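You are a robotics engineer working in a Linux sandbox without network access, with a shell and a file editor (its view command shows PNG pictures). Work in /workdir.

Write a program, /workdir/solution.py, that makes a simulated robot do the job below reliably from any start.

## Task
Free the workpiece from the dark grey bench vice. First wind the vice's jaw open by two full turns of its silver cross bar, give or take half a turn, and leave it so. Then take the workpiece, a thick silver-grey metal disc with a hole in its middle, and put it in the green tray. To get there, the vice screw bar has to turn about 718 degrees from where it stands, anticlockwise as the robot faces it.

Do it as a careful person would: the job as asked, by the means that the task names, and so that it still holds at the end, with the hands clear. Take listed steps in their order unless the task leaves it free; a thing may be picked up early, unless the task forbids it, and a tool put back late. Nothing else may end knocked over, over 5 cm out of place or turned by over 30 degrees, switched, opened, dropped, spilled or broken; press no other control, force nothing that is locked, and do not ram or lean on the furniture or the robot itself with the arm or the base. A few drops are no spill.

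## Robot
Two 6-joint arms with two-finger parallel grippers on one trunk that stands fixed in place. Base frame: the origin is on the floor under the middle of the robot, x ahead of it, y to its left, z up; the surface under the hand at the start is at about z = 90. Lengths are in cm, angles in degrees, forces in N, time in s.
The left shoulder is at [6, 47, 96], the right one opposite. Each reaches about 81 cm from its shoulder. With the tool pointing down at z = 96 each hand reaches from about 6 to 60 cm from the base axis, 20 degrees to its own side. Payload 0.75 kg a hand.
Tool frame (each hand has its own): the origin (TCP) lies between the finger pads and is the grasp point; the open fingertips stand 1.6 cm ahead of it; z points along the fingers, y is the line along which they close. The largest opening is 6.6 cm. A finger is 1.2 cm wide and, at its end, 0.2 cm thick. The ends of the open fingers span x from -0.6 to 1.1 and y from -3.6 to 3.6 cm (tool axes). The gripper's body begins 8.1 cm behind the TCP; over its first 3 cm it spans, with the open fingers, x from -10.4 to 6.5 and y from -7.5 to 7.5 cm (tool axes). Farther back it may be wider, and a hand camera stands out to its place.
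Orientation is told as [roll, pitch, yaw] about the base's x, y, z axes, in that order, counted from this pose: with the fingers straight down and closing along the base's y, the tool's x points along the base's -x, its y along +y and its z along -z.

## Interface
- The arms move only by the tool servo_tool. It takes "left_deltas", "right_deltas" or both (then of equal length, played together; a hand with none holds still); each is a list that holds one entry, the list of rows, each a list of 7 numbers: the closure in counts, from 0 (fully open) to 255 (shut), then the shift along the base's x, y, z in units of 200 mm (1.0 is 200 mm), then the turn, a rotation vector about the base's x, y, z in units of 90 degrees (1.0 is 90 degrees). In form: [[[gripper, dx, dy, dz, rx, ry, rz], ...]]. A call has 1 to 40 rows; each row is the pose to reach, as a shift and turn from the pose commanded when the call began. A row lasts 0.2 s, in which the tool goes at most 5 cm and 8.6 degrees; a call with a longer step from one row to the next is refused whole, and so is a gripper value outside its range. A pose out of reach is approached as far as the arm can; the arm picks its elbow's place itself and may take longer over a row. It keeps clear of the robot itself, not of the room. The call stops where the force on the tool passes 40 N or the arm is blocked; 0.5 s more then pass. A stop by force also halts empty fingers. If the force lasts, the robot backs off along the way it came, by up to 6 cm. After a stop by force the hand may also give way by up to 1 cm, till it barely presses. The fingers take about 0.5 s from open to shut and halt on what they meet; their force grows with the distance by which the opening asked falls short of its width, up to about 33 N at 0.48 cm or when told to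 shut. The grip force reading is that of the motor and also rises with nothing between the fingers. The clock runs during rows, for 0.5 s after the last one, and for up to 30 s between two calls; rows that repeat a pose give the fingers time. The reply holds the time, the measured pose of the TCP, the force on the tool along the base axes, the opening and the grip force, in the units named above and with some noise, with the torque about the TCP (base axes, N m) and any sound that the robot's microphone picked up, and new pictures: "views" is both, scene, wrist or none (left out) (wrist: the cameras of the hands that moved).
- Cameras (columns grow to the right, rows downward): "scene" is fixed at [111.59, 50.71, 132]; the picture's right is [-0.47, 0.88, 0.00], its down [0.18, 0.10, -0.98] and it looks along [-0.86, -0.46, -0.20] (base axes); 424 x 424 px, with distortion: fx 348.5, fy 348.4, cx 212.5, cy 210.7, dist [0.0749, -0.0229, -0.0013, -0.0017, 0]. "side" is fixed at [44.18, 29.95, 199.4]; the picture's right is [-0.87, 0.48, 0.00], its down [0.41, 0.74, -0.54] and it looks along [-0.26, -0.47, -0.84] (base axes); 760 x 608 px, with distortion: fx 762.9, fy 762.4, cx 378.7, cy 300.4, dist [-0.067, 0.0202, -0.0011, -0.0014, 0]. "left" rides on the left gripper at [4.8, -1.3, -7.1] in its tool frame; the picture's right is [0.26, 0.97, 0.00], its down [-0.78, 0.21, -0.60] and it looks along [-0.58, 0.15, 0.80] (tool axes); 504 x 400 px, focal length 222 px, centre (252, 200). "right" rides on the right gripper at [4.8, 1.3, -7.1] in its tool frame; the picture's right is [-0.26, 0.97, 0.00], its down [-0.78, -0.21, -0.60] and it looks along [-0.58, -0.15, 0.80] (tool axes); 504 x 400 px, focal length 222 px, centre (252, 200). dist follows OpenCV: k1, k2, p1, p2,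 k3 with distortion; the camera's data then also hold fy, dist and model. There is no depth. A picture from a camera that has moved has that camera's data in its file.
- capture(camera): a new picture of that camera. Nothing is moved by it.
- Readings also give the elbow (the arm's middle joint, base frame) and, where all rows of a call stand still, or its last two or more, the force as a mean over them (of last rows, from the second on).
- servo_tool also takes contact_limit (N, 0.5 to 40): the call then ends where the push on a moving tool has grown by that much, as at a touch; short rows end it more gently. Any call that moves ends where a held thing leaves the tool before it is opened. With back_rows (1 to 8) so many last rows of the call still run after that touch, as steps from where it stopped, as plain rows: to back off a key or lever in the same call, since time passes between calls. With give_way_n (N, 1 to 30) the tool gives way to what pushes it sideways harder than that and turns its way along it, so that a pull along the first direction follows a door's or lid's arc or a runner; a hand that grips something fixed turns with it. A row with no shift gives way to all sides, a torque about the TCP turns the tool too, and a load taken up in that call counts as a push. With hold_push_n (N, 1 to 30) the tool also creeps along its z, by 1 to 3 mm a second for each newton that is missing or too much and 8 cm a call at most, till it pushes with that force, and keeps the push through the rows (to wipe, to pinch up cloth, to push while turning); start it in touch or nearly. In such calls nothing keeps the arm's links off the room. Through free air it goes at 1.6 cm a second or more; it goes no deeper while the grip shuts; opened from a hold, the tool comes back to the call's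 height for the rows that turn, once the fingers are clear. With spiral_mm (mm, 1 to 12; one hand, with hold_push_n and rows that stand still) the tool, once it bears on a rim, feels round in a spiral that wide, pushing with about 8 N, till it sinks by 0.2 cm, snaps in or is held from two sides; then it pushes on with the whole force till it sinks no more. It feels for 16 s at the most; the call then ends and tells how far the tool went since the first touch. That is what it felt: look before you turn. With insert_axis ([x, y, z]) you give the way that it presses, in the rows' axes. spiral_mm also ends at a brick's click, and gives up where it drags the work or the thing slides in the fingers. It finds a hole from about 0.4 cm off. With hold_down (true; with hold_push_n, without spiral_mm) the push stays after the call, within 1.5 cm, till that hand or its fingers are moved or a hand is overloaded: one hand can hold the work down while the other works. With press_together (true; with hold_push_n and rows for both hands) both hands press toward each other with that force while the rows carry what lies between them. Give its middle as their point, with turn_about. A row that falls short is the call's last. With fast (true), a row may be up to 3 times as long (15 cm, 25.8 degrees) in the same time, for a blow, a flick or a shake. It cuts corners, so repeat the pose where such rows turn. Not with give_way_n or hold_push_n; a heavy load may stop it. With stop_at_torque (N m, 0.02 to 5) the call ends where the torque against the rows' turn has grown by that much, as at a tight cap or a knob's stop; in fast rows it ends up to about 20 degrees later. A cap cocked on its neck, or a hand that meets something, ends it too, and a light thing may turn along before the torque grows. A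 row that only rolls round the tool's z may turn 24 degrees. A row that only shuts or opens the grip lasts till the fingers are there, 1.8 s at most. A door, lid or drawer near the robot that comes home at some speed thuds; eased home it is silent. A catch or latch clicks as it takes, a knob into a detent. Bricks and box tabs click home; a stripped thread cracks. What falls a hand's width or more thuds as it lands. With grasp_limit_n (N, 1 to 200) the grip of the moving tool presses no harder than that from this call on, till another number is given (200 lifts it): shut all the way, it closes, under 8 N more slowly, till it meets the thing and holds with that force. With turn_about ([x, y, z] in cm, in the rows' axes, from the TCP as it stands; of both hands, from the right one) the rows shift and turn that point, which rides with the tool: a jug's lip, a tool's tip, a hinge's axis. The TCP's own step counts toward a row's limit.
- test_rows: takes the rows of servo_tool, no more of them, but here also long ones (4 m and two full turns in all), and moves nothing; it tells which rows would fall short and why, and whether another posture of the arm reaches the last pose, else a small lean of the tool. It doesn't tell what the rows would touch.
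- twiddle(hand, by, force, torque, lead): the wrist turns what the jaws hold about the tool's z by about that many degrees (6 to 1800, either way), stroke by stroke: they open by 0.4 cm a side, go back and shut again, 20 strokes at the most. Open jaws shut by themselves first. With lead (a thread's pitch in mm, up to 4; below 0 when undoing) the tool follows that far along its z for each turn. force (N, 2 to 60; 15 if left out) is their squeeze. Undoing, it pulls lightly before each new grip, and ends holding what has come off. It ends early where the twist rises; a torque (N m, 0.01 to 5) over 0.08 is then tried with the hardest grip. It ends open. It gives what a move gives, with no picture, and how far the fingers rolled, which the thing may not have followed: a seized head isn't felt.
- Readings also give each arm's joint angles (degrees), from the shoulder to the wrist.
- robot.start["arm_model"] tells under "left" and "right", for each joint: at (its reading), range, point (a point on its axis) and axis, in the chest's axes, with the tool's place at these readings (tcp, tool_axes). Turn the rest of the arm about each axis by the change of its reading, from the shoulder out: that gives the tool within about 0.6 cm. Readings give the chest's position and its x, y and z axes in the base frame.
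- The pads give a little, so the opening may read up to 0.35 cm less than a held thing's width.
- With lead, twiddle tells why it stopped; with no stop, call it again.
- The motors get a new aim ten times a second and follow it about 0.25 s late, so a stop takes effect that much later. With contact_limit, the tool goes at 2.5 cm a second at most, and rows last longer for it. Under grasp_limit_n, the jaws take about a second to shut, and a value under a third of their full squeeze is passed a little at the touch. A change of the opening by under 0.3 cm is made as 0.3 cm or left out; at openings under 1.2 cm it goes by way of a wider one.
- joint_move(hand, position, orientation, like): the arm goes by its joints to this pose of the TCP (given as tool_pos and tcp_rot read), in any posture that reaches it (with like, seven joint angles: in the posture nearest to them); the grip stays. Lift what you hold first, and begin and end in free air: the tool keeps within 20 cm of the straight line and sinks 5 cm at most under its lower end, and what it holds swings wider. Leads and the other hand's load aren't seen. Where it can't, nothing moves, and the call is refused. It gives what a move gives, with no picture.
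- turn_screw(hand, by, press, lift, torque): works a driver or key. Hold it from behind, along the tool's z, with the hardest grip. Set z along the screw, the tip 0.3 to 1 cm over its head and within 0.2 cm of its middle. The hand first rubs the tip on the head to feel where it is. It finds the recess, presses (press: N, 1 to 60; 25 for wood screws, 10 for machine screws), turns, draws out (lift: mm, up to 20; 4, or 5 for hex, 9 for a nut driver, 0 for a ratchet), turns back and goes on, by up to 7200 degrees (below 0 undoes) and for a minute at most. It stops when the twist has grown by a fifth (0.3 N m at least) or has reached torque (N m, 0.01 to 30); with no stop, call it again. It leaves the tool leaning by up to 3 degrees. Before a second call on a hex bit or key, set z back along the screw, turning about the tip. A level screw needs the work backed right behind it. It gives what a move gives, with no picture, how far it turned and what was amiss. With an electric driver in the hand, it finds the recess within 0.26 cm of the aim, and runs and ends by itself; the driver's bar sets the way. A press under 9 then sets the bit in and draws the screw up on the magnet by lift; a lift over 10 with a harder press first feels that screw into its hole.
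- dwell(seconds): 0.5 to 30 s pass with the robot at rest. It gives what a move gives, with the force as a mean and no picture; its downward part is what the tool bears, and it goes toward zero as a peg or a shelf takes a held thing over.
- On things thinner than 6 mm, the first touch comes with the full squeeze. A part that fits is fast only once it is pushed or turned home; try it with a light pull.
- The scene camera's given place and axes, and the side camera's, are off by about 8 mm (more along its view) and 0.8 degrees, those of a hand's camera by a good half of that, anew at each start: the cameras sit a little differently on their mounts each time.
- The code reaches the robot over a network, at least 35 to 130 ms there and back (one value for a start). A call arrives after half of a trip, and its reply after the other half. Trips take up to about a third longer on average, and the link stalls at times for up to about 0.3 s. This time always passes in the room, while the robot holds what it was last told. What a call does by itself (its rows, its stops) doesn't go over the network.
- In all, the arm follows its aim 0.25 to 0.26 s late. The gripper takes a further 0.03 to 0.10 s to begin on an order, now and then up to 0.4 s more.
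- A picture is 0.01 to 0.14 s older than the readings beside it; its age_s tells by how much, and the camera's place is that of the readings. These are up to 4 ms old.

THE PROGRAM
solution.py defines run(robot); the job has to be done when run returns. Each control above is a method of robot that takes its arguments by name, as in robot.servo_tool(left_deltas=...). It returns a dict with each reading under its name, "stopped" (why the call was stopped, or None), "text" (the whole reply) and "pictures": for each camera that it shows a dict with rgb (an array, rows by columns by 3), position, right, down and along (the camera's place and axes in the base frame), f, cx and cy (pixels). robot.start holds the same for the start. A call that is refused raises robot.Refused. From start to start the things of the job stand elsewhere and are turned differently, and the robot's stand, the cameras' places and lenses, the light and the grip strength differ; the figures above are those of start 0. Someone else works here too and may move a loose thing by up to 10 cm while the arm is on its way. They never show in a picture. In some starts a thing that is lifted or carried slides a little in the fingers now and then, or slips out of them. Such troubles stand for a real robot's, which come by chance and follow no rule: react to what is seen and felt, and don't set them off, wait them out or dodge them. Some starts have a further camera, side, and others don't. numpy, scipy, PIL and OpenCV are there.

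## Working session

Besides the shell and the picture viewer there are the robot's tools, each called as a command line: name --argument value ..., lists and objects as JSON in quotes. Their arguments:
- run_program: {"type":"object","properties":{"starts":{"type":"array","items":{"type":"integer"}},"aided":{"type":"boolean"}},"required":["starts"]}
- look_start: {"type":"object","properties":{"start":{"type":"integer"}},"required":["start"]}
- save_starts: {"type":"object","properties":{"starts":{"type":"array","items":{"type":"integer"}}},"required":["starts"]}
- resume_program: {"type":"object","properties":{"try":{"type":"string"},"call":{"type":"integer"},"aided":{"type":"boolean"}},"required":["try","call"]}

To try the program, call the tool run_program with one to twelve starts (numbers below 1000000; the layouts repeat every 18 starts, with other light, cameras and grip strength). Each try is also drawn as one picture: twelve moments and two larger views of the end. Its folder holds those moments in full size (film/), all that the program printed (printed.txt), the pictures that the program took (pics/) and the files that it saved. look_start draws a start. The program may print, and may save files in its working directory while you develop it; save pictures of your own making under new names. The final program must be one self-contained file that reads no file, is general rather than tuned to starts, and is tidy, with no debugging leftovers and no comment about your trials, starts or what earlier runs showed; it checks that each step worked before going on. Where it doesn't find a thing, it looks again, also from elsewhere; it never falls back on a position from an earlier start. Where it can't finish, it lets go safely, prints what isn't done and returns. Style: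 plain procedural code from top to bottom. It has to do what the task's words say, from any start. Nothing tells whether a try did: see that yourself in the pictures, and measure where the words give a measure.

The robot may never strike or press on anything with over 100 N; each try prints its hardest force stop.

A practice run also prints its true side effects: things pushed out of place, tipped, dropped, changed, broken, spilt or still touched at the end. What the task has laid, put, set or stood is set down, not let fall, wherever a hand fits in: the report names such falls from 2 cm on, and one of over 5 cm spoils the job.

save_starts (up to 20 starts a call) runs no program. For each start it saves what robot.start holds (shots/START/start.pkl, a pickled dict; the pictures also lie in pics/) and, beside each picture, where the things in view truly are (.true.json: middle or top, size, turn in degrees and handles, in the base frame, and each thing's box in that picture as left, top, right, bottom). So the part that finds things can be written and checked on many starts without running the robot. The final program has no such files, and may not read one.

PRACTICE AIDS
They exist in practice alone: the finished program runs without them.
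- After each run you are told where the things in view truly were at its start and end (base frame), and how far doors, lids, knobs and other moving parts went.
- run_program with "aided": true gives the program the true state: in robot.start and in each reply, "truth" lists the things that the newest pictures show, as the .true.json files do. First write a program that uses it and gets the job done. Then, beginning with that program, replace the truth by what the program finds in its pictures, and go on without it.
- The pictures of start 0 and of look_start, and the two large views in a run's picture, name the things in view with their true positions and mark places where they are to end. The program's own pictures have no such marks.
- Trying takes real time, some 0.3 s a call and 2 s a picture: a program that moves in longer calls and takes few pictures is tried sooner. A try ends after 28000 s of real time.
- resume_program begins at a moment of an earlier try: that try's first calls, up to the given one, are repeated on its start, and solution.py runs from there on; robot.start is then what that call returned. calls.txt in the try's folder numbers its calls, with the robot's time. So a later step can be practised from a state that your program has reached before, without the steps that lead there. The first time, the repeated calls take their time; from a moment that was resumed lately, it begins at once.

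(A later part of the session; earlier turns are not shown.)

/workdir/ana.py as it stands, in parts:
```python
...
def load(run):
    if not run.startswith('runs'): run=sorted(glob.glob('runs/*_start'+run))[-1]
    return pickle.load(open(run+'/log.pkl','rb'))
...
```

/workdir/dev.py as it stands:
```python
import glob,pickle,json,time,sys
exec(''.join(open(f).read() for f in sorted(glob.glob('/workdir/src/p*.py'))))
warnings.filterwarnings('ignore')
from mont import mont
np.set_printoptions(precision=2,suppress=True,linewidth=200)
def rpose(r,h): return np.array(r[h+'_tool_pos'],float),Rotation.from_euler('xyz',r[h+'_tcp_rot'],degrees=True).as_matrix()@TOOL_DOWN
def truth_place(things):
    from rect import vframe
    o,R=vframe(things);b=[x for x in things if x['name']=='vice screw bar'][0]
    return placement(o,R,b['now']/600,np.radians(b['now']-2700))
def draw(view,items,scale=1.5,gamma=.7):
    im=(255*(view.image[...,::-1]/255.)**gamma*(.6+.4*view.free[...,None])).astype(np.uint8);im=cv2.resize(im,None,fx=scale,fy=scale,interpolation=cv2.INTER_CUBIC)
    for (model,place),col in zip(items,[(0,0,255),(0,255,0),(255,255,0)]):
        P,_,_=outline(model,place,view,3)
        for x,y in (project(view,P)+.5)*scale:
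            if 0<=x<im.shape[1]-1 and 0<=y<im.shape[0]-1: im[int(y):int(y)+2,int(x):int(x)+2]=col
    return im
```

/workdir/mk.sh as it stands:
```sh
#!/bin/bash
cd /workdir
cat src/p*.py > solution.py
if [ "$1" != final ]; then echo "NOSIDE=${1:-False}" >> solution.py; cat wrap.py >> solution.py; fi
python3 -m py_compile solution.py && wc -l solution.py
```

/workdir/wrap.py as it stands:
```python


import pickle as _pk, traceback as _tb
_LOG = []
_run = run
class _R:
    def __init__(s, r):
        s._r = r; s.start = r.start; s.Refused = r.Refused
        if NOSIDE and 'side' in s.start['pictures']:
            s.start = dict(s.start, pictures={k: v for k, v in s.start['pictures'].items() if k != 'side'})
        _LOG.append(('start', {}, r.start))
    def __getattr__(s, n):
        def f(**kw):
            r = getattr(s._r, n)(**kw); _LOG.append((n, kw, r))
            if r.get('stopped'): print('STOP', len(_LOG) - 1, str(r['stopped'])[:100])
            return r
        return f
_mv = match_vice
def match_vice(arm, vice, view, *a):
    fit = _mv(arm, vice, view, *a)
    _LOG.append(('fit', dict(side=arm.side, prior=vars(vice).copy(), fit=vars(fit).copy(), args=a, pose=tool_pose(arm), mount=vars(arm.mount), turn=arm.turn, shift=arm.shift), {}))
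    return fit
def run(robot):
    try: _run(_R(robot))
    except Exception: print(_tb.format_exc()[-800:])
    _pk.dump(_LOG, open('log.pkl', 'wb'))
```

run_program --starts '[420,421,422,423,424,425,426,427,428,429,430,431]'

```text
start 420: the program ran to its end; ended at 302 s after 224 calls; force stops 0; side effects: none; picture: runs/025_start420/film.png
truly, at the start (base frame, cm): vice screw bar middle [19.1, -14.8, 95.8], turned to 2701.7 degrees (shut 0.0, open 4680.0); seal carrier middle [25.5, -22.0, 99.3], turned -135.0 degrees; green weighing tray middle [38.9, -36.1, 90.8], turned -135.0 degrees; ink pad middle [47.7, -51.2, 90.8], turned -135.0 degrees; vice jaw middle [24.6, -20.4, 97.3], slid to 4.5 (shut 0.0, open 8.0); job card middle [61.5, -44.5, 90.0], turned -131.0 degrees; rubber stamp middle [58.0, -62.2, 93.9], turned -125.0 degrees
truly, at the end (base frame, cm): vice screw bar middle [18.2, -14.0, 95.8], turned to 3420.6 degrees (shut 0.0, open 4680.0); seal carrier middle [39.3, -36.4, 91.0], turned -135.0 degrees; green weighing tray middle [38.9, -36.1, 90.8], turned -135.0 degrees; ink pad middle [47.7, -51.2, 90.8], turned -135.0 degrees; vice jaw middle [23.8, -19.6, 97.3], slid to 5.7 (shut 0.0, open 8.0); rubber stamp middle [58.0, -62.2, 93.9], turned -125.0 degrees; job card middle [61.5, -44.5, 90.0], turned -131.0 degrees
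truly, parts that move: vice screw bar turns from 0 (shut) to 4680 (open) degrees: 2701.7 at the start, 2701.7 to 3420.6 on the way, 3420.6 at the end; vice jaw slides from 0 (shut) to 80 (open) mm: 45 at the start, 45 to 57 on the way, 57 at the end
The bar has turned by 719 degrees, the jaw by 1.23 cm.
The disc lies in the tray.

start 421: the program ran to its end; ended at 269 s after 204 calls; force stops 0; side effects: none; picture: runs/025_start421/film.png
truly, at the start (base frame, cm): vice screw bar middle [22.6, -11.3, 95.8], turned to 2701.7 degrees (shut 0.0, open 4680.0); seal carrier middle [29.1, -18.5, 99.3], turned -135.0 degrees; green weighing tray middle [42.4, -32.5, 90.8], turned -135.0 degrees; vice jaw middle [28.2, -16.9, 97.3], slid to 4.5 (shut 0.0, open 8.0); ink pad middle [51.3, -47.7, 90.8], turned -135.0 degrees; job card middle [65.1, -41.0, 90.0], turned -131.0 degrees; rubber stamp middle [61.5, -58.7, 93.9], turned -125.0 degrees
truly, at the end (base frame, cm): vice screw bar middle [21.8, -10.4, 95.8], turned to 3420.5 degrees (shut 0.0, open 4680.0); seal carrier middle [42.7, -33.3, 91.0], turned -134.0 degrees; green weighing tray middle [42.4, -32.5, 90.8], turned -135.0 degrees; ink pad middle [51.3, -47.7, 90.8], turned -135.0 degrees; vice jaw middle [27.3, -16.0, 97.3], slid to 5.7 (shut 0.0, open 8.0); rubber stamp middle [61.5, -58.7, 93.9], turned -125.0 degrees; job card middle [65.1, -41.0, 90.0], turned -131.0 degrees
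truly, parts that move: vice screw bar turns from 0 (shut) to 4680 (open) degrees: 2701.7 at the start, 2701.7 to 3420.5 on the way, 3420.5 at the end; vice jaw slides from 0 (shut) to 80 (open) mm: 45 at the start, 45 to 57 on the way, 57 at the end
The bar has turned by 719 degrees, the jaw by 1.21 cm.
The disc lies in the tray.

start 422: the program ran to its end; ended at 278 s after 214 calls; force stops 0; side effects: none; picture: runs/025_start422/film.png
truly, at the start (base frame, cm): vice screw bar middle [22.6, -11.3, 95.8], turned to 2701.7 degrees (shut 0.0, open 4680.0); seal carrier middle [29.1, -18.5, 99.3], turned -135.0 degrees; green weighing tray middle [42.4, -32.5, 90.8], turned -135.0 degrees; vice jaw middle [28.2, -16.9, 97.3], slid to 4.5 (shut 0.0, open 8.0); ink pad middle [51.3, -47.7, 90.8], turned -135.0 degrees
truly, at the end (base frame, cm): vice screw bar middle [21.8, -10.4, 95.8], turned to 3420.1 degrees (shut 0.0, open 4680.0); seal carrier middle [42.7, -33.3, 91.0], turned -136.0 degrees; green weighing tray middle [42.6, -32.4, 90.8], turned -135.0 degrees; ink pad middle [51.3, -47.7, 90.8], turned -135.0 degrees; vice jaw middle [27.3, -16.0, 97.3], slid to 5.7 (shut 0.0, open 8.0); rubber stamp middle [61.5, -58.7, 93.9], turned -125.0 degrees; job card middle [65.1, -41.0, 90.0], turned -131.0 degrees
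truly, parts that move: vice screw bar turns from 0 (shut) to 4680 (open) degrees: 2701.7 at the start, 2701.7 to 3420.1 on the way, 3420.1 at the end; vice jaw slides from 0 (shut) to 80 (open) mm: 45 at the start, 45 to 57 on the way, 57 at the end
The bar has turned by 719 degrees, the jaw by 1.19 cm.
The disc lies in the tray.

start 423: the program ran to its end; ended at 267 s after 207 calls; force stops 0; side effects: none; picture: runs/025_start423/film.png
truly, at the start (base frame, cm): vice screw bar middle [29.7, -11.3, 95.8], turned to 2701.7 degrees (shut 0.0, open 4680.0); seal carrier middle [36.2, -18.5, 99.3], turned -135.0 degrees; green weighing tray middle [49.5, -32.5, 90.8], turned -135.0 degrees; vice jaw middle [35.3, -16.9, 97.3], slid to 4.5 (shut 0.0, open 8.0); ink pad middle [58.3, -47.7, 90.8], turned -135.0 degrees
truly, at the end (base frame, cm): vice screw bar middle [28.8, -10.4, 95.8], turned to 3420.9 degrees (shut 0.0, open 4680.0); seal carrier middle [50.1, -32.9, 91.0], turned 179.0 degrees; green weighing tray middle [49.5, -32.5, 90.8], turned -135.0 degrees; vice jaw middle [34.4, -16.0, 97.3], slid to 5.7 (shut 0.0, open 8.0); ink pad middle [58.3, -47.7, 90.8], turned -135.0 degrees
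truly, parts that move: vice screw bar turns from 0 (shut) to 4680 (open) degrees: 2701.7 at the start, 2701.7 to 3420.9 on the way, 3420.9 at the end; vice jaw slides from 0 (shut) to 80 (open) mm: 45 at the start, 45 to 57 on the way, 57 at the end
The bar has turned by 719 degrees, the jaw by 1.18 cm.
The disc lies in the tray.

start 424: the program ran to its end; ended at 273 s after 209 calls; force stops 0; side effects: none; picture: runs/025_start424/film.png
truly, at the start (base frame, cm): vice screw bar middle [29.7, -11.3, 95.8], turned to 2701.7 degrees (shut 0.0, open 4680.0); seal carrier middle [36.1, -18.5, 99.3], turned -135.0 degrees; green weighing tray middle [49.5, -32.5, 90.8], turned -135.0 degrees; vice jaw middle [35.2, -16.9, 97.3], slid to 4.5 (shut 0.0, open 8.0); ink pad middle [58.3, -47.7, 90.8], turned -135.0 degrees
truly, at the end (base frame, cm): vice screw bar middle [28.8, -10.4, 95.8], turned to 3420.8 degrees (shut 0.0, open 4680.0); seal carrier middle [49.7, -33.1, 91.0], turned -135.0 degrees; green weighing tray middle [49.5, -32.5, 90.8], turned -135.0 degrees; vice jaw middle [34.4, -16.0, 97.3], slid to 5.7 (shut 0.0, open 8.0); ink pad middle [58.3, -47.7, 90.8], turned -135.0 degrees
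truly, parts that move: vice screw bar turns from 0 (shut) to 4680 (open) degrees: 2701.7 at the start, 2701.7 to 3420.8 on the way, 3420.8 at the end; vice jaw slides from 0 (shut) to 80 (open) mm: 45 at the start, 45 to 57 on the way, 57 at the end
The bar has turned by 719 degrees, the jaw by 1.19 cm.
The disc lies in the tray.

start 425: the program ran to its end; ended at 268 s after 205 calls; force stops 0; side effects: none; picture: runs/025_start425/film.png
truly, at the start (base frame, cm): vice screw bar middle [26.1, -14.8, 95.8], turned to 2701.7 degrees (shut 0.0, open 4680.0); seal carrier middle [32.6, -22.0, 99.3], turned -135.0 degrees; green weighing tray middle [46.0, -36.1, 90.8], turned -135.0 degrees; vice jaw middle [31.7, -20.4, 97.3], slid to 4.5 (shut 0.0, open 8.0); ink pad middle [54.8, -51.2, 90.8], turned -135.0 degrees; rubber stamp middle [65.1, -62.2, 93.9], turned -125.0 degrees
truly, at the end (base frame, cm): vice screw bar middle [25.3, -14.0, 95.8], turned to 3420.9 degrees (shut 0.0, open 4680.0); seal carrier middle [46.2, -36.8, 91.0], turned -136.0 degrees; green weighing tray middle [46.0, -36.1, 90.8], turned -135.0 degrees; vice jaw middle [30.9, -19.6, 97.3], slid to 5.7 (shut 0.0, open 8.0); ink pad middle [54.8, -51.2, 90.8], turned -135.0 degrees
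truly, parts that move: vice screw bar turns from 0 (shut) to 4680 (open) degrees: 2701.7 at the start, 2701.7 to 3420.9 on the way, 3420.9 at the end; vice jaw slides from 0 (shut) to 80 (open) mm: 45 at the start, 45 to 57 on the way, 57 at the end
The bar has turned by 720 degrees, the jaw by 1.18 cm.
The disc lies in the tray.

start 426: the program ran to its end; ended at 286 s after 228 calls; force stops 0; side effects: none; picture: runs/025_start426/film.png
truly, at the start (base frame, cm): vice screw bar middle [19.1, -14.8, 95.8], turned to 2701.7 degrees (shut 0.0, open 4680.0); seal carrier middle [25.5, -22.0, 99.3], turned -135.0 degrees; green weighing tray middle [38.9, -36.1, 90.8], turned -135.0 degrees; vice jaw middle [24.6, -20.4, 97.3], slid to 4.5 (shut 0.0, open 8.0); ink pad middle [47.7, -51.2, 90.8], turned -135.0 degrees; job card middle [61.5, -44.5, 90.0], turned -131.0 degrees; rubber stamp middle [58.0, -62.2, 93.9], turned -125.0 degrees
truly, at the end (base frame, cm): vice screw bar middle [18.2, -14.0, 95.8], turned to 3421.0 degrees (shut 0.0, open 4680.0); seal carrier middle [39.0, -36.8, 91.0], turned -128.0 degrees; green weighing tray middle [38.9, -36.1, 90.8], turned -135.0 degrees; ink pad middle [47.7, -51.2, 90.8], turned -135.0 degrees; vice jaw middle [23.8, -19.6, 97.3], slid to 5.7 (shut 0.0, open 8.0); rubber stamp middle [58.0, -62.2, 93.9], turned -125.0 degrees; job card middle [61.5, -44.5, 90.0], turned -131.0 degrees
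truly, parts that move: vice screw bar turns from 0 (shut) to 4680 (open) degrees: 2701.7 at the start, 2701.7 to 3421 on the way, 3421 at the end; vice jaw slides from 0 (shut) to 80 (open) mm: 45 at the start, 45 to 57 on the way, 57 at the end
The bar has turned by 719 degrees, the jaw by 1.22 cm.
The disc lies in the tray.

start 427: the program ran to its end; ended at 266 s after 201 calls; force stops 0; side effects: none; picture: runs/025_start427/film.png
truly, at the start (base frame, cm): vice screw bar middle [19.1, -0.7, 95.8], turned to 2701.7 degrees (shut 0.0, open 4680.0); seal carrier middle [25.5, -7.9, 99.3], turned -135.0 degrees; green weighing tray middle [38.9, -21.9, 90.8], turned -135.0 degrees; vice jaw middle [24.6, -6.3, 97.3], slid to 4.5 (shut 0.0, open 8.0); ink pad middle [47.7, -37.1, 90.8], turned -135.0 degrees; job card middle [61.5, -30.4, 90.0], turned -131.0 degrees
truly, at the end (base frame, cm): vice screw bar middle [18.2, 0.2, 95.8], turned to 3420.9 degrees (shut 0.0, open 4680.0); seal carrier middle [39.2, -22.3, 91.0], turned -136.0 degrees; green weighing tray middle [39.0, -21.9, 90.8], turned -135.0 degrees; ink pad middle [47.7, -37.1, 90.8], turned -135.0 degrees; rubber stamp middle [58.0, -48.1, 93.9], turned -125.0 degrees; kitchen scale tare button middle [35.3, -81.2, 97.9], slid to -0.0 (shut 0.0, open 0.2); job card middle [61.5, -30.4, 90.0], turned -131.0 degrees; kitchen scale middle [45.3, -83.4, 96.9], turned -135.0 degrees
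truly, parts that move: vice screw bar turns from 0 (shut) to 4680 (open) degrees: 2701.7 at the start, 2701.7 to 3420.9 on the way, 3420.9 at the end; vice jaw slides from 0 (shut) to 80 (open) mm: 45 at the start, 45 to 57 on the way, 57 at the end; kitchen scale tare button slides from 0 (shut) to 2 (open) mm: -0 at the start, -0 to -0 on the way, -0 at the end
The bar has turned by 719 degrees, the jaw by 1.20 cm.
The disc lies in the tray.

start 428: the program ran to its end; ended at 264 s after 199 calls; force stops 0; side effects: none; picture: runs/025_start428/film.png
truly, at the start (base frame, cm): vice screw bar middle [22.6, -11.3, 95.8], turned to 2701.7 degrees (shut 0.0, open 4680.0); seal carrier middle [29.1, -18.5, 99.3], turned -135.0 degrees; green weighing tray middle [42.4, -32.5, 90.8], turned -135.0 degrees; vice jaw middle [28.2, -16.9, 97.3], slid to 4.5 (shut 0.0, open 8.0); ink pad middle [51.2, -47.7, 90.8], turned -135.0 degrees; rubber stamp middle [61.5, -58.7, 93.9], turned -125.0 degrees; job card middle [65.1, -41.0, 90.0], turned -131.0 degrees
truly, at the end (base frame, cm): vice screw bar middle [21.8, -10.4, 95.8], turned to 3420.7 degrees (shut 0.0, open 4680.0); seal carrier middle [42.7, -33.0, 91.0], turned -139.0 degrees; green weighing tray middle [42.5, -32.5, 90.8], turned -135.0 degrees; ink pad middle [51.2, -47.7, 90.8], turned -135.0 degrees; vice jaw middle [27.3, -16.0, 97.3], slid to 5.7 (shut 0.0, open 8.0); rubber stamp middle [61.5, -58.7, 93.9], turned -125.0 degrees
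truly, parts that move: vice screw bar turns from 0 (shut) to 4680 (open) degrees: 2701.7 at the start, 2701.7 to 3420.7 on the way, 3420.7 at the end; vice jaw slides from 0 (shut) to 80 (open) mm: 45 at the start, 45 to 57 on the way, 57 at the end
The bar has turned by 719 degrees, the jaw by 1.18 cm.
The disc lies in the tray.

start 429: the program ran to its end; ended at 266 s after 208 calls; force stops 0; side effects: none; picture: runs/025_start429/film.png
truly, at the start (base frame, cm): vice screw bar middle [29.7, -11.3, 95.8], turned to 2701.7 degrees (shut 0.0, open 4680.0); seal carrier middle [36.1, -18.5, 99.3], turned -135.0 degrees; green weighing tray middle [49.5, -32.5, 90.8], turned -135.0 degrees; vice jaw middle [35.2, -16.9, 97.3], slid to 4.5 (shut 0.0, open 8.0); ink pad middle [58.3, -47.7, 90.8], turned -135.0 degrees
truly, at the end (base frame, cm): vice screw bar middle [28.8, -10.4, 95.8], turned to 3420.0 degrees (shut 0.0, open 4680.0); seal carrier middle [49.2, -33.3, 91.0], turned -128.0 degrees; green weighing tray middle [49.5, -32.5, 90.8], turned -135.0 degrees; vice jaw middle [34.4, -16.0, 97.3], slid to 5.7 (shut 0.0, open 8.0); ink pad middle [58.3, -47.7, 90.8], turned -135.0 degrees
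truly, parts that move: vice screw bar turns from 0 (shut) to 4680 (open) degrees: 2701.7 at the start, 2701.7 to 3420 on the way, 3420 at the end; vice jaw slides from 0 (shut) to 80 (open) mm: 45 at the start, 45 to 57 on the way, 57 at the end
The bar has turned by 718 degrees, the jaw by 1.18 cm.
The disc lies in the tray.

start 430: the program ran to its end; ended at 267 s after 206 calls; force stops 0; side effects: none; picture: runs/025_start430/film.png
truly, at the start (base frame, cm): vice screw bar middle [26.1, -14.8, 95.8], turned to 2701.7 degrees (shut 0.0, open 4680.0); seal carrier middle [32.6, -22.0, 99.3], turned -135.0 degrees; green weighing tray middle [46.0, -36.1, 90.8], turned -135.0 degrees; vice jaw middle [31.7, -20.4, 97.3], slid to 4.5 (shut 0.0, open 8.0); ink pad middle [54.8, -51.2, 90.8], turned -135.0 degrees
truly, at the end (base frame, cm): vice screw bar middle [25.3, -14.0, 95.8], turned to 3420.7 degrees (shut 0.0, open 4680.0); seal carrier middle [46.3, -36.4, 91.0], turned -136.0 degrees; green weighing tray middle [46.3, -35.7, 90.8], turned -135.0 degrees; vice jaw middle [30.9, -19.5, 97.3], slid to 5.7 (shut 0.0, open 8.0); ink pad middle [54.8, -51.2, 90.8], turned -135.0 degrees; rubber stamp middle [65.1, -62.2, 93.9], turned -125.0 degrees
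truly, parts that move: vice screw bar turns from 0 (shut) to 4680 (open) degrees: 2701.7 at the start, 2701.7 to 3420.7 on the way, 3420.7 at the end; vice jaw slides from 0 (shut) to 80 (open) mm: 45 at the start, 45 to 57 on the way, 57 at the end
The bar has turned by 719 degrees, the jaw by 1.18 cm.
The disc lies in the tray.

start 431: the program ran to its end; ended at 277 s after 208 calls; force stops 0; side effects: none; picture: runs/025_start431/film.png
truly, at the start (base frame, cm): vice screw bar middle [19.1, -14.8, 95.8], turned to 2701.7 degrees (shut 0.0, open 4680.0); seal carrier middle [25.5, -22.0, 99.3], turned -135.0 degrees; green weighing tray middle [38.9, -36.1, 90.8], turned -135.0 degrees; ink pad middle [47.7, -51.2, 90.8], turned -135.0 degrees; vice jaw middle [24.6, -20.4, 97.3], slid to 4.5 (shut 0.0, open 8.0); job card middle [61.5, -44.5, 90.0], turned -131.0 degrees; rubber stamp middle [58.0, -62.2, 93.9], turned -125.0 degrees
truly, at the end (base frame, cm): vice screw bar middle [18.2, -14.0, 95.8], turned to 3420.1 degrees (shut 0.0, open 4680.0); seal carrier middle [39.0, -36.8, 91.0], turned -134.0 degrees; green weighing tray middle [38.9, -36.0, 90.8], turned -135.0 degrees; ink pad middle [47.7, -51.2, 90.8], turned -135.0 degrees; vice jaw middle [23.8, -19.6, 97.3], slid to 5.7 (shut 0.0, open 8.0); rubber stamp middle [58.0, -62.2, 93.9], turned -125.0 degrees; job card middle [61.5, -44.5, 90.0], turned -131.0 degrees
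truly, parts that move: vice screw bar turns from 0 (shut) to 4680 (open) degrees: 2701.7 at the start, 2701.7 to 3420.1 on the way, 3420.1 at the end; vice jaw slides from 0 (shut) to 80 (open) mm: 45 at the start, 45 to 57 on the way, 57 at the end
The bar has turned by 718 degrees, the jaw by 1.22 cm.
The disc lies in the tray.
```

View /workdir/runs/025_start426/film.png

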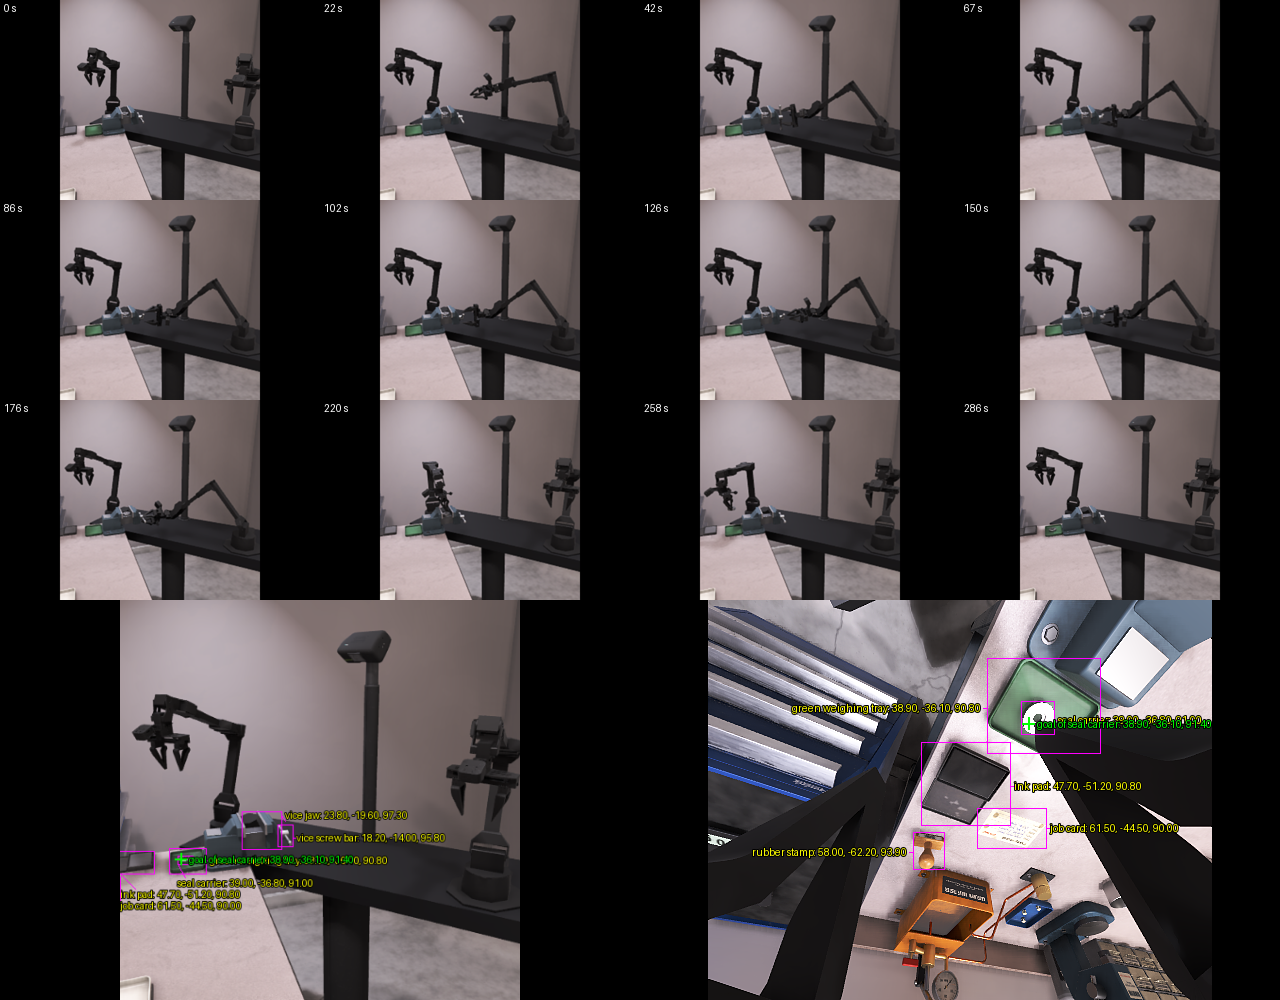

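```bash
cd /workdir; ls runs/025_start426 runs/025_start426/film; for s in 420 426 422 430 421; do echo $s $(ls runs/025_start$s/pics/*.png | wc -l) $(awk '{printf "%s", substr($4,1,1)}' runs/025_start$s/calls.txt | sed 's/.*j//'); done
```

```text
runs/025_start426:
calls.txt
film
film.png
pics
printed.txt
solution.py

runs/025_start426/film:
00_0s.png
01_22s.png
02_42s.png
03_67s.png
04_86s.png
05_102s.png
06_126s.png
07_150s.png
08_176s.png
09_220s.png
10_258s.png
11_286s.png
420 68 scsscscscscsssscssscsssssssssccscscsscssscssscssssssssscssscsscsssssssssssssssssssssssccs
426 68 scsscscscscssssscssscssssssssssccscscscsssscssscssssssssscssscsscsssssssssssssssssssccs
422 61 scsscscscsscsssscssscssssssssscssscsscsssssssssssssssssssssccs
430 61 scsscscscscsssscssscssssssssscssscsscsssssssssssssssssssssccs
421 61 scsscscscscsssssscsssscssssssssscssscsscssssssssssssssssssssccs
```

```bash
cd /workdir; python3 - <<'EOF'
import glob
from PIL import Image
W=Image.new('RGB',(7*252,4*200))
for j,s in enumerate((420,426)):
    fs=sorted(f for f in glob.glob(f'runs/025_start{s}/pics/*.png'))
    fs=fs[-18:-4]
    print([f.split('/')[-1] for f in fs])
    for i,f in enumerate(fs):
        W.paste(Image.open(f).resize((252,200)),((i%7)*252,(2*j+i//7)*200))
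W.save('v/m420.png')
EOF
grep -n "" runs/025_start420/calls.txt | sed -n 150,185p | cut -d: -f2 | tr '\n' ';'
```

```text
['166_right.png', '169_right.png', '171_right.png', '173_right.png', '179_right.png', '183_right.png', '194_right.png', '195_right.png', '198_right.png', '200_right.png', '203_right.png', '208_right.png', '212_right.png', '223_right.png']
['172_right.png', '175_right.png', '177_right.png', '179_right.png', '186_right.png', '190_right.png', '202_right.png', '203_right.png', '206_right.png', '208_right.png', '210_right.png', '216_right.png', '220_right.png', '231_right.png']
150 216.3 s servo_tool;151 216.4 s capture;152 218.0 s servo_tool;153 218.9 s servo_tool;154 219.7 s servo_tool;155 219.8 s capture;156 222.3 s servo_tool;157 223.1 s servo_tool;158 223.9 s servo_tool;159 224.9 s servo_tool;160 225.7 s servo_tool;161 226.9 s servo_tool;162 228.6 s servo_tool;163 230.2 s servo_tool;164 232.4 s servo_tool;165 232.5 s capture;166 233.8 s capture;167 238.4 s servo_tool;168 238.5 s capture;169 244.0 s servo_tool;170 244.1 s capture;171 248.6 s servo_tool;172 249.4 s servo_tool;173 249.5 s capture;174 251.3 s servo_tool;175 252.1 s servo_tool;176 252.9 s servo_tool;177 253.1 s capture;178 254.6 s servo_tool;179 255.4 s servo_tool;180 256.3 s servo_tool;181 256.4 s capture;182 259.0 s servo_tool;183 259.8 s servo_tool;184 260.6 s servo_tool;185 261.4 s servo_tool;
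```

View /workdir/v/m420.png

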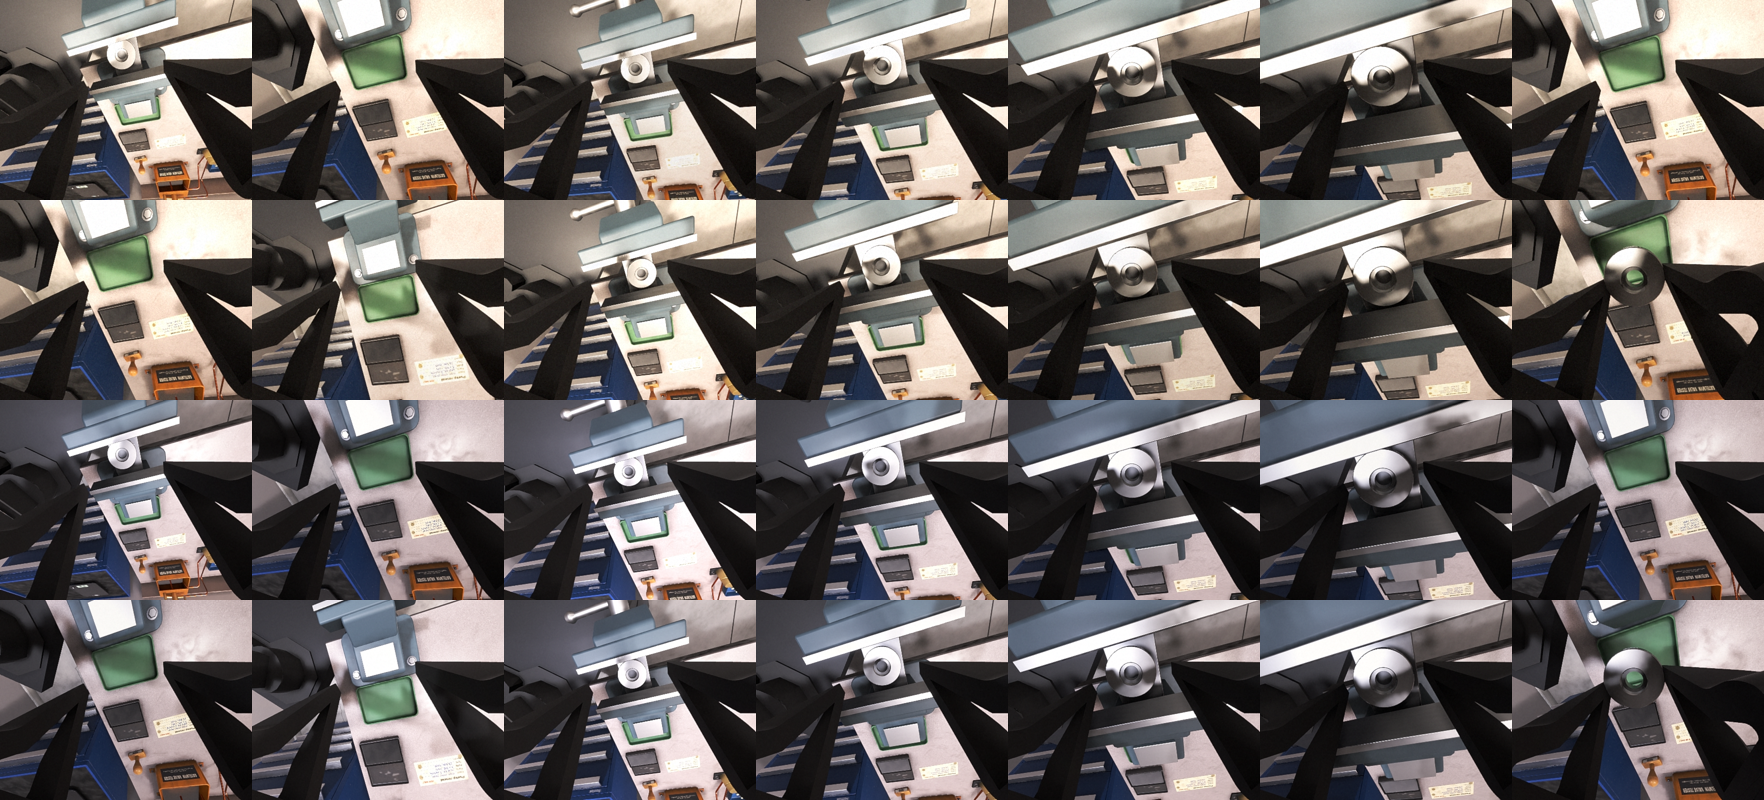

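```bash
cd /workdir; cat t29.py; python3 - <<'EOF'
import sys; sys.argv=['x','402']
from ana import *
import collections
tab=collections.defaultdict(list)
for run in sorted(glob.glob('runs/0*')):
    k=int(run[5:8])
    if k not in (13,14,15,18,19,23): continue
    try: L=load(run)
    except Exception as e: continue
    fits=[x for x in L if x[0]=='fit']
    o=fits[-1][1]['prior']['o']
    lost=[i for i,(n,kw,r) in enumerate(L) if n=='servo_tool' and r.get('stopped')]
    st=int(run.split('start')[1])
    tab[st%18].append((st,[str(L[i][2]['stopped'])[:25] for i in lost]))
for k in sorted(tab): print(k,[(s,len(l)) for s,l in tab[k]], set(sum([l for s,l in tab[k]],[])))
EOF
```

```text
from ana import *
for run in sorted(glob.glob('runs/0*')):
    if int(run[5:8])<13: continue
    L=load(run);F=fits(L);prevc=0
    for i,(n,kw,r) in enumerate(L):
        if n!='servo_tool' or 'right_deltas' not in kw: continue
        c=kw['right_deltas'][0][-1][0]
        if c==255 and prevc!=255:
            k=[f for f in F if f[0]<i][-1][1];f=NS(k.fit);p,R=k.pose;tip=f.R.T@(p+R@(FINGER_MIDDLE,0,FINGER_REACH)-f.o)
            Rl=f.R.T@R
            seq=[x[2] for x in L[i:i+14] if x[0]=='servo_tool']
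            out=[];slip=False
            for x in seq[:7]:
                out.append(f"{x['right_tool_pos'][2]-r['right_tool_pos'][2]:.1f}:{x['right_grip_width']:.2f}")
                if x['stopped']: slip=True;out.append(f"dt{x['t']-r['t']:.1f}");break
            print(run[5:8],run.split('start')[1],'SLIP' if slip else '    ','tip',tip.round(2),'roll %.0f'%(np.arcsin(Rl[2,1])/DEG),'f',r['right_gripper_force'],*out[:6])
        prevc=c
0 [(306, 0), (414, 0)] set()
1 [(307, 0), (415, 0)] set()
2 [(200, 0), (308, 0), (416, 0)] set()
3 [(201, 0), (309, 0), (309, 0), (417, 0)] set()
4 [(202, 0), (310, 0), (418, 0)] set()
5 [(203, 0), (311, 0), (401, 0), (419, 0)] set()
6 [(204, 0), (312, 0), (402, 5), (402, 0), (402, 0)] {'stopped in row 1 (right h'}
7 [(205, 0), (313, 2), (403, 0), (313, 2), (403, 0)] {'stopped in row 1 (right h'}
8 [(206, 0), (314, 0), (404, 0), (404, 0)] set()
9 [(207, 1), (315, 0), (405, 0), (405, 0)] {'stopped in row 3 (right h'}
10 [(208, 0), (316, 0), (406, 0), (406, 0)] set()
11 [(209, 3), (209, 0), (317, 0), (407, 0)] {'stopped in row 3 (right h', 'stopped in row 2 (right h', 'stopped in row 1 (right h'}
12 [(210, 0), (300, 0), (318, 0), (408, 0)] set()
13 [(211, 2), (301, 0), (319, 0), (409, 0), (211, 0)] {'stopped in row 2 (right h', 'stopped in row 1 (right h'}
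14 [(302, 0), (320, 0), (410, 0)] set()
15 [(303, 0), (303, 0), (411, 1), (411, 0)] {'stopped in row 1 (right h'}
16 [(304, 0), (412, 0)] set()
17 [(305, 0), (413, 0)] set()
```

```bash
cd /workdir; cp solution.py final_v1.py; sed -n 181,194p runs/025_start420/calls.txt | tr '\n' ';'; echo; sed -n 188,202p runs/025_start426/calls.txt | tr '\n' ';'; echo; sed -n 204,222p runs/025_start420/calls.txt | tr '\n' ';'; echo;  sed -i 's/if int(run\[5:8\])<13: continue/if int(run[5:8]) not in (18,19,23): continue/' t29.py; python3 t29.py | grep -E " (402|408|313|411) "
```

```text
181 256.4 s capture;182 259.0 s servo_tool;183 259.8 s servo_tool;184 260.6 s servo_tool;185 261.4 s servo_tool;186 262.3 s servo_tool;187 263.6 s servo_tool;188 264.8 s servo_tool;189 266.0 s servo_tool;190 267.2 s servo_tool;191 267.4 s capture;192 269.9 s servo_tool;193 270.8 s servo_tool;194 271.6 s servo_tool;
188 248.0 s servo_tool;189 248.1 s capture;190 250.5 s servo_tool;191 251.2 s servo_tool;192 252.0 s servo_tool;193 252.7 s servo_tool;194 253.5 s servo_tool;195 254.7 s servo_tool;196 255.8 s servo_tool;197 256.8 s servo_tool;198 257.9 s servo_tool;199 258.0 s capture;200 260.2 s servo_tool;201 261.0 s servo_tool;202 261.7 s servo_tool;
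204 279.1 s servo_tool;205 279.9 s servo_tool;206 280.7 s servo_tool;207 281.6 s servo_tool;208 282.4 s servo_tool;209 284.0 s servo_tool;210 284.9 s servo_tool;211 285.8 s servo_tool;212 286.7 s servo_tool;213 287.6 s servo_tool;214 288.4 s servo_tool;215 289.2 s servo_tool;216 290.1 s servo_tool;217 290.9 s servo_tool;218 291.8 s servo_tool;219 292.6 s servo_tool;220 294.2 s servo_tool;221 295.2 s servo_tool;222 295.4 s capture;
018 402 SLIP tip [3.44 0.45 8.99] roll 0 f 32.9 0.0:4.51 0.5:4.51 2.2:4.61 2.6:0.00 dt2.7
018 402 SLIP tip [3.17 0.51 8.89] roll 0 f 32.7 0.0:4.51 1.0:4.51 2.4:4.51 3.6:4.51 5.3:4.54 5.6:0.00
018 402 SLIP tip [2.91 0.57 8.86] roll 0 f 33.0 0.0:4.48 0.6:4.48 2.5:4.48 3.8:4.48 5.5:0.00 dt3.9
018 402 SLIP tip [2.78 0.54 8.8 ] roll 0 f 33.3 0.0:4.51 0.9:4.51 2.2:4.51 4.2:0.00 dt3.1
018 402 SLIP tip [2.8  0.49 9.02] roll 0 f 33.1 0.0:4.48 0.9:4.48 2.5:4.48 3.5:4.48 5.2:4.58 5.3:0.00
018 402      tip [ 2.64 -2.11  8.75] roll 0 f 33.0 0.0:4.48 0.8:4.48 2.3:4.48 3.9:4.48 5.5:4.48 5.7:4.48
018 408      tip [3.43 0.56 8.94] roll -0 f 19.9 0.0:4.54 0.7:4.54 2.2:4.54 3.8:4.54 5.3:4.54 5.6:4.54
018 411 SLIP tip [3.53 0.42 8.79] roll -0 f 33.0 0.0:4.51 1.0:4.51 2.6:4.51 4.0:4.51 5.2:4.51 5.9:4.62
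018 411      tip [-2.13  0.8  12.74] roll 1 f 33.0 0.0:4.51 0.4:4.51 2.0:4.51 2.0:4.51 1.8:4.51 1.3:4.51
019 313 SLIP tip [3.4  0.47 8.75] roll 0 f 26.0 0.0:4.51 0.8:4.54 2.5:4.54 4.6:0.00 dt3.3
019 313 SLIP tip [ 3.07 -0.77  8.75] roll 0 f 26.2 0.0:4.51 0.6:4.51 1.9:4.62 2.7:0.00 dt2.9
019 313      tip [ 2.93 -0.49  8.68] roll -0 f 26.1 0.0:4.54 0.6:4.54 1.9:4.51 4.1:4.51 5.6:4.51 5.9:4.51
019 411      tip [3.39 0.61 8.66] roll 0 f 32.8 0.0:4.51 1.1:4.51 3.0:4.51 4.2:4.51 5.5:4.51 5.7:4.51
023 402      tip [3.4  0.48 8.65] roll 0 f 32.9 0.0:4.51 0.8:4.51 2.8:4.51 3.7:4.51 5.6:4.51 6.1:4.51
```

```bash
cd /workdir; ./mk.sh False
```

```text
1081 solution.py
```

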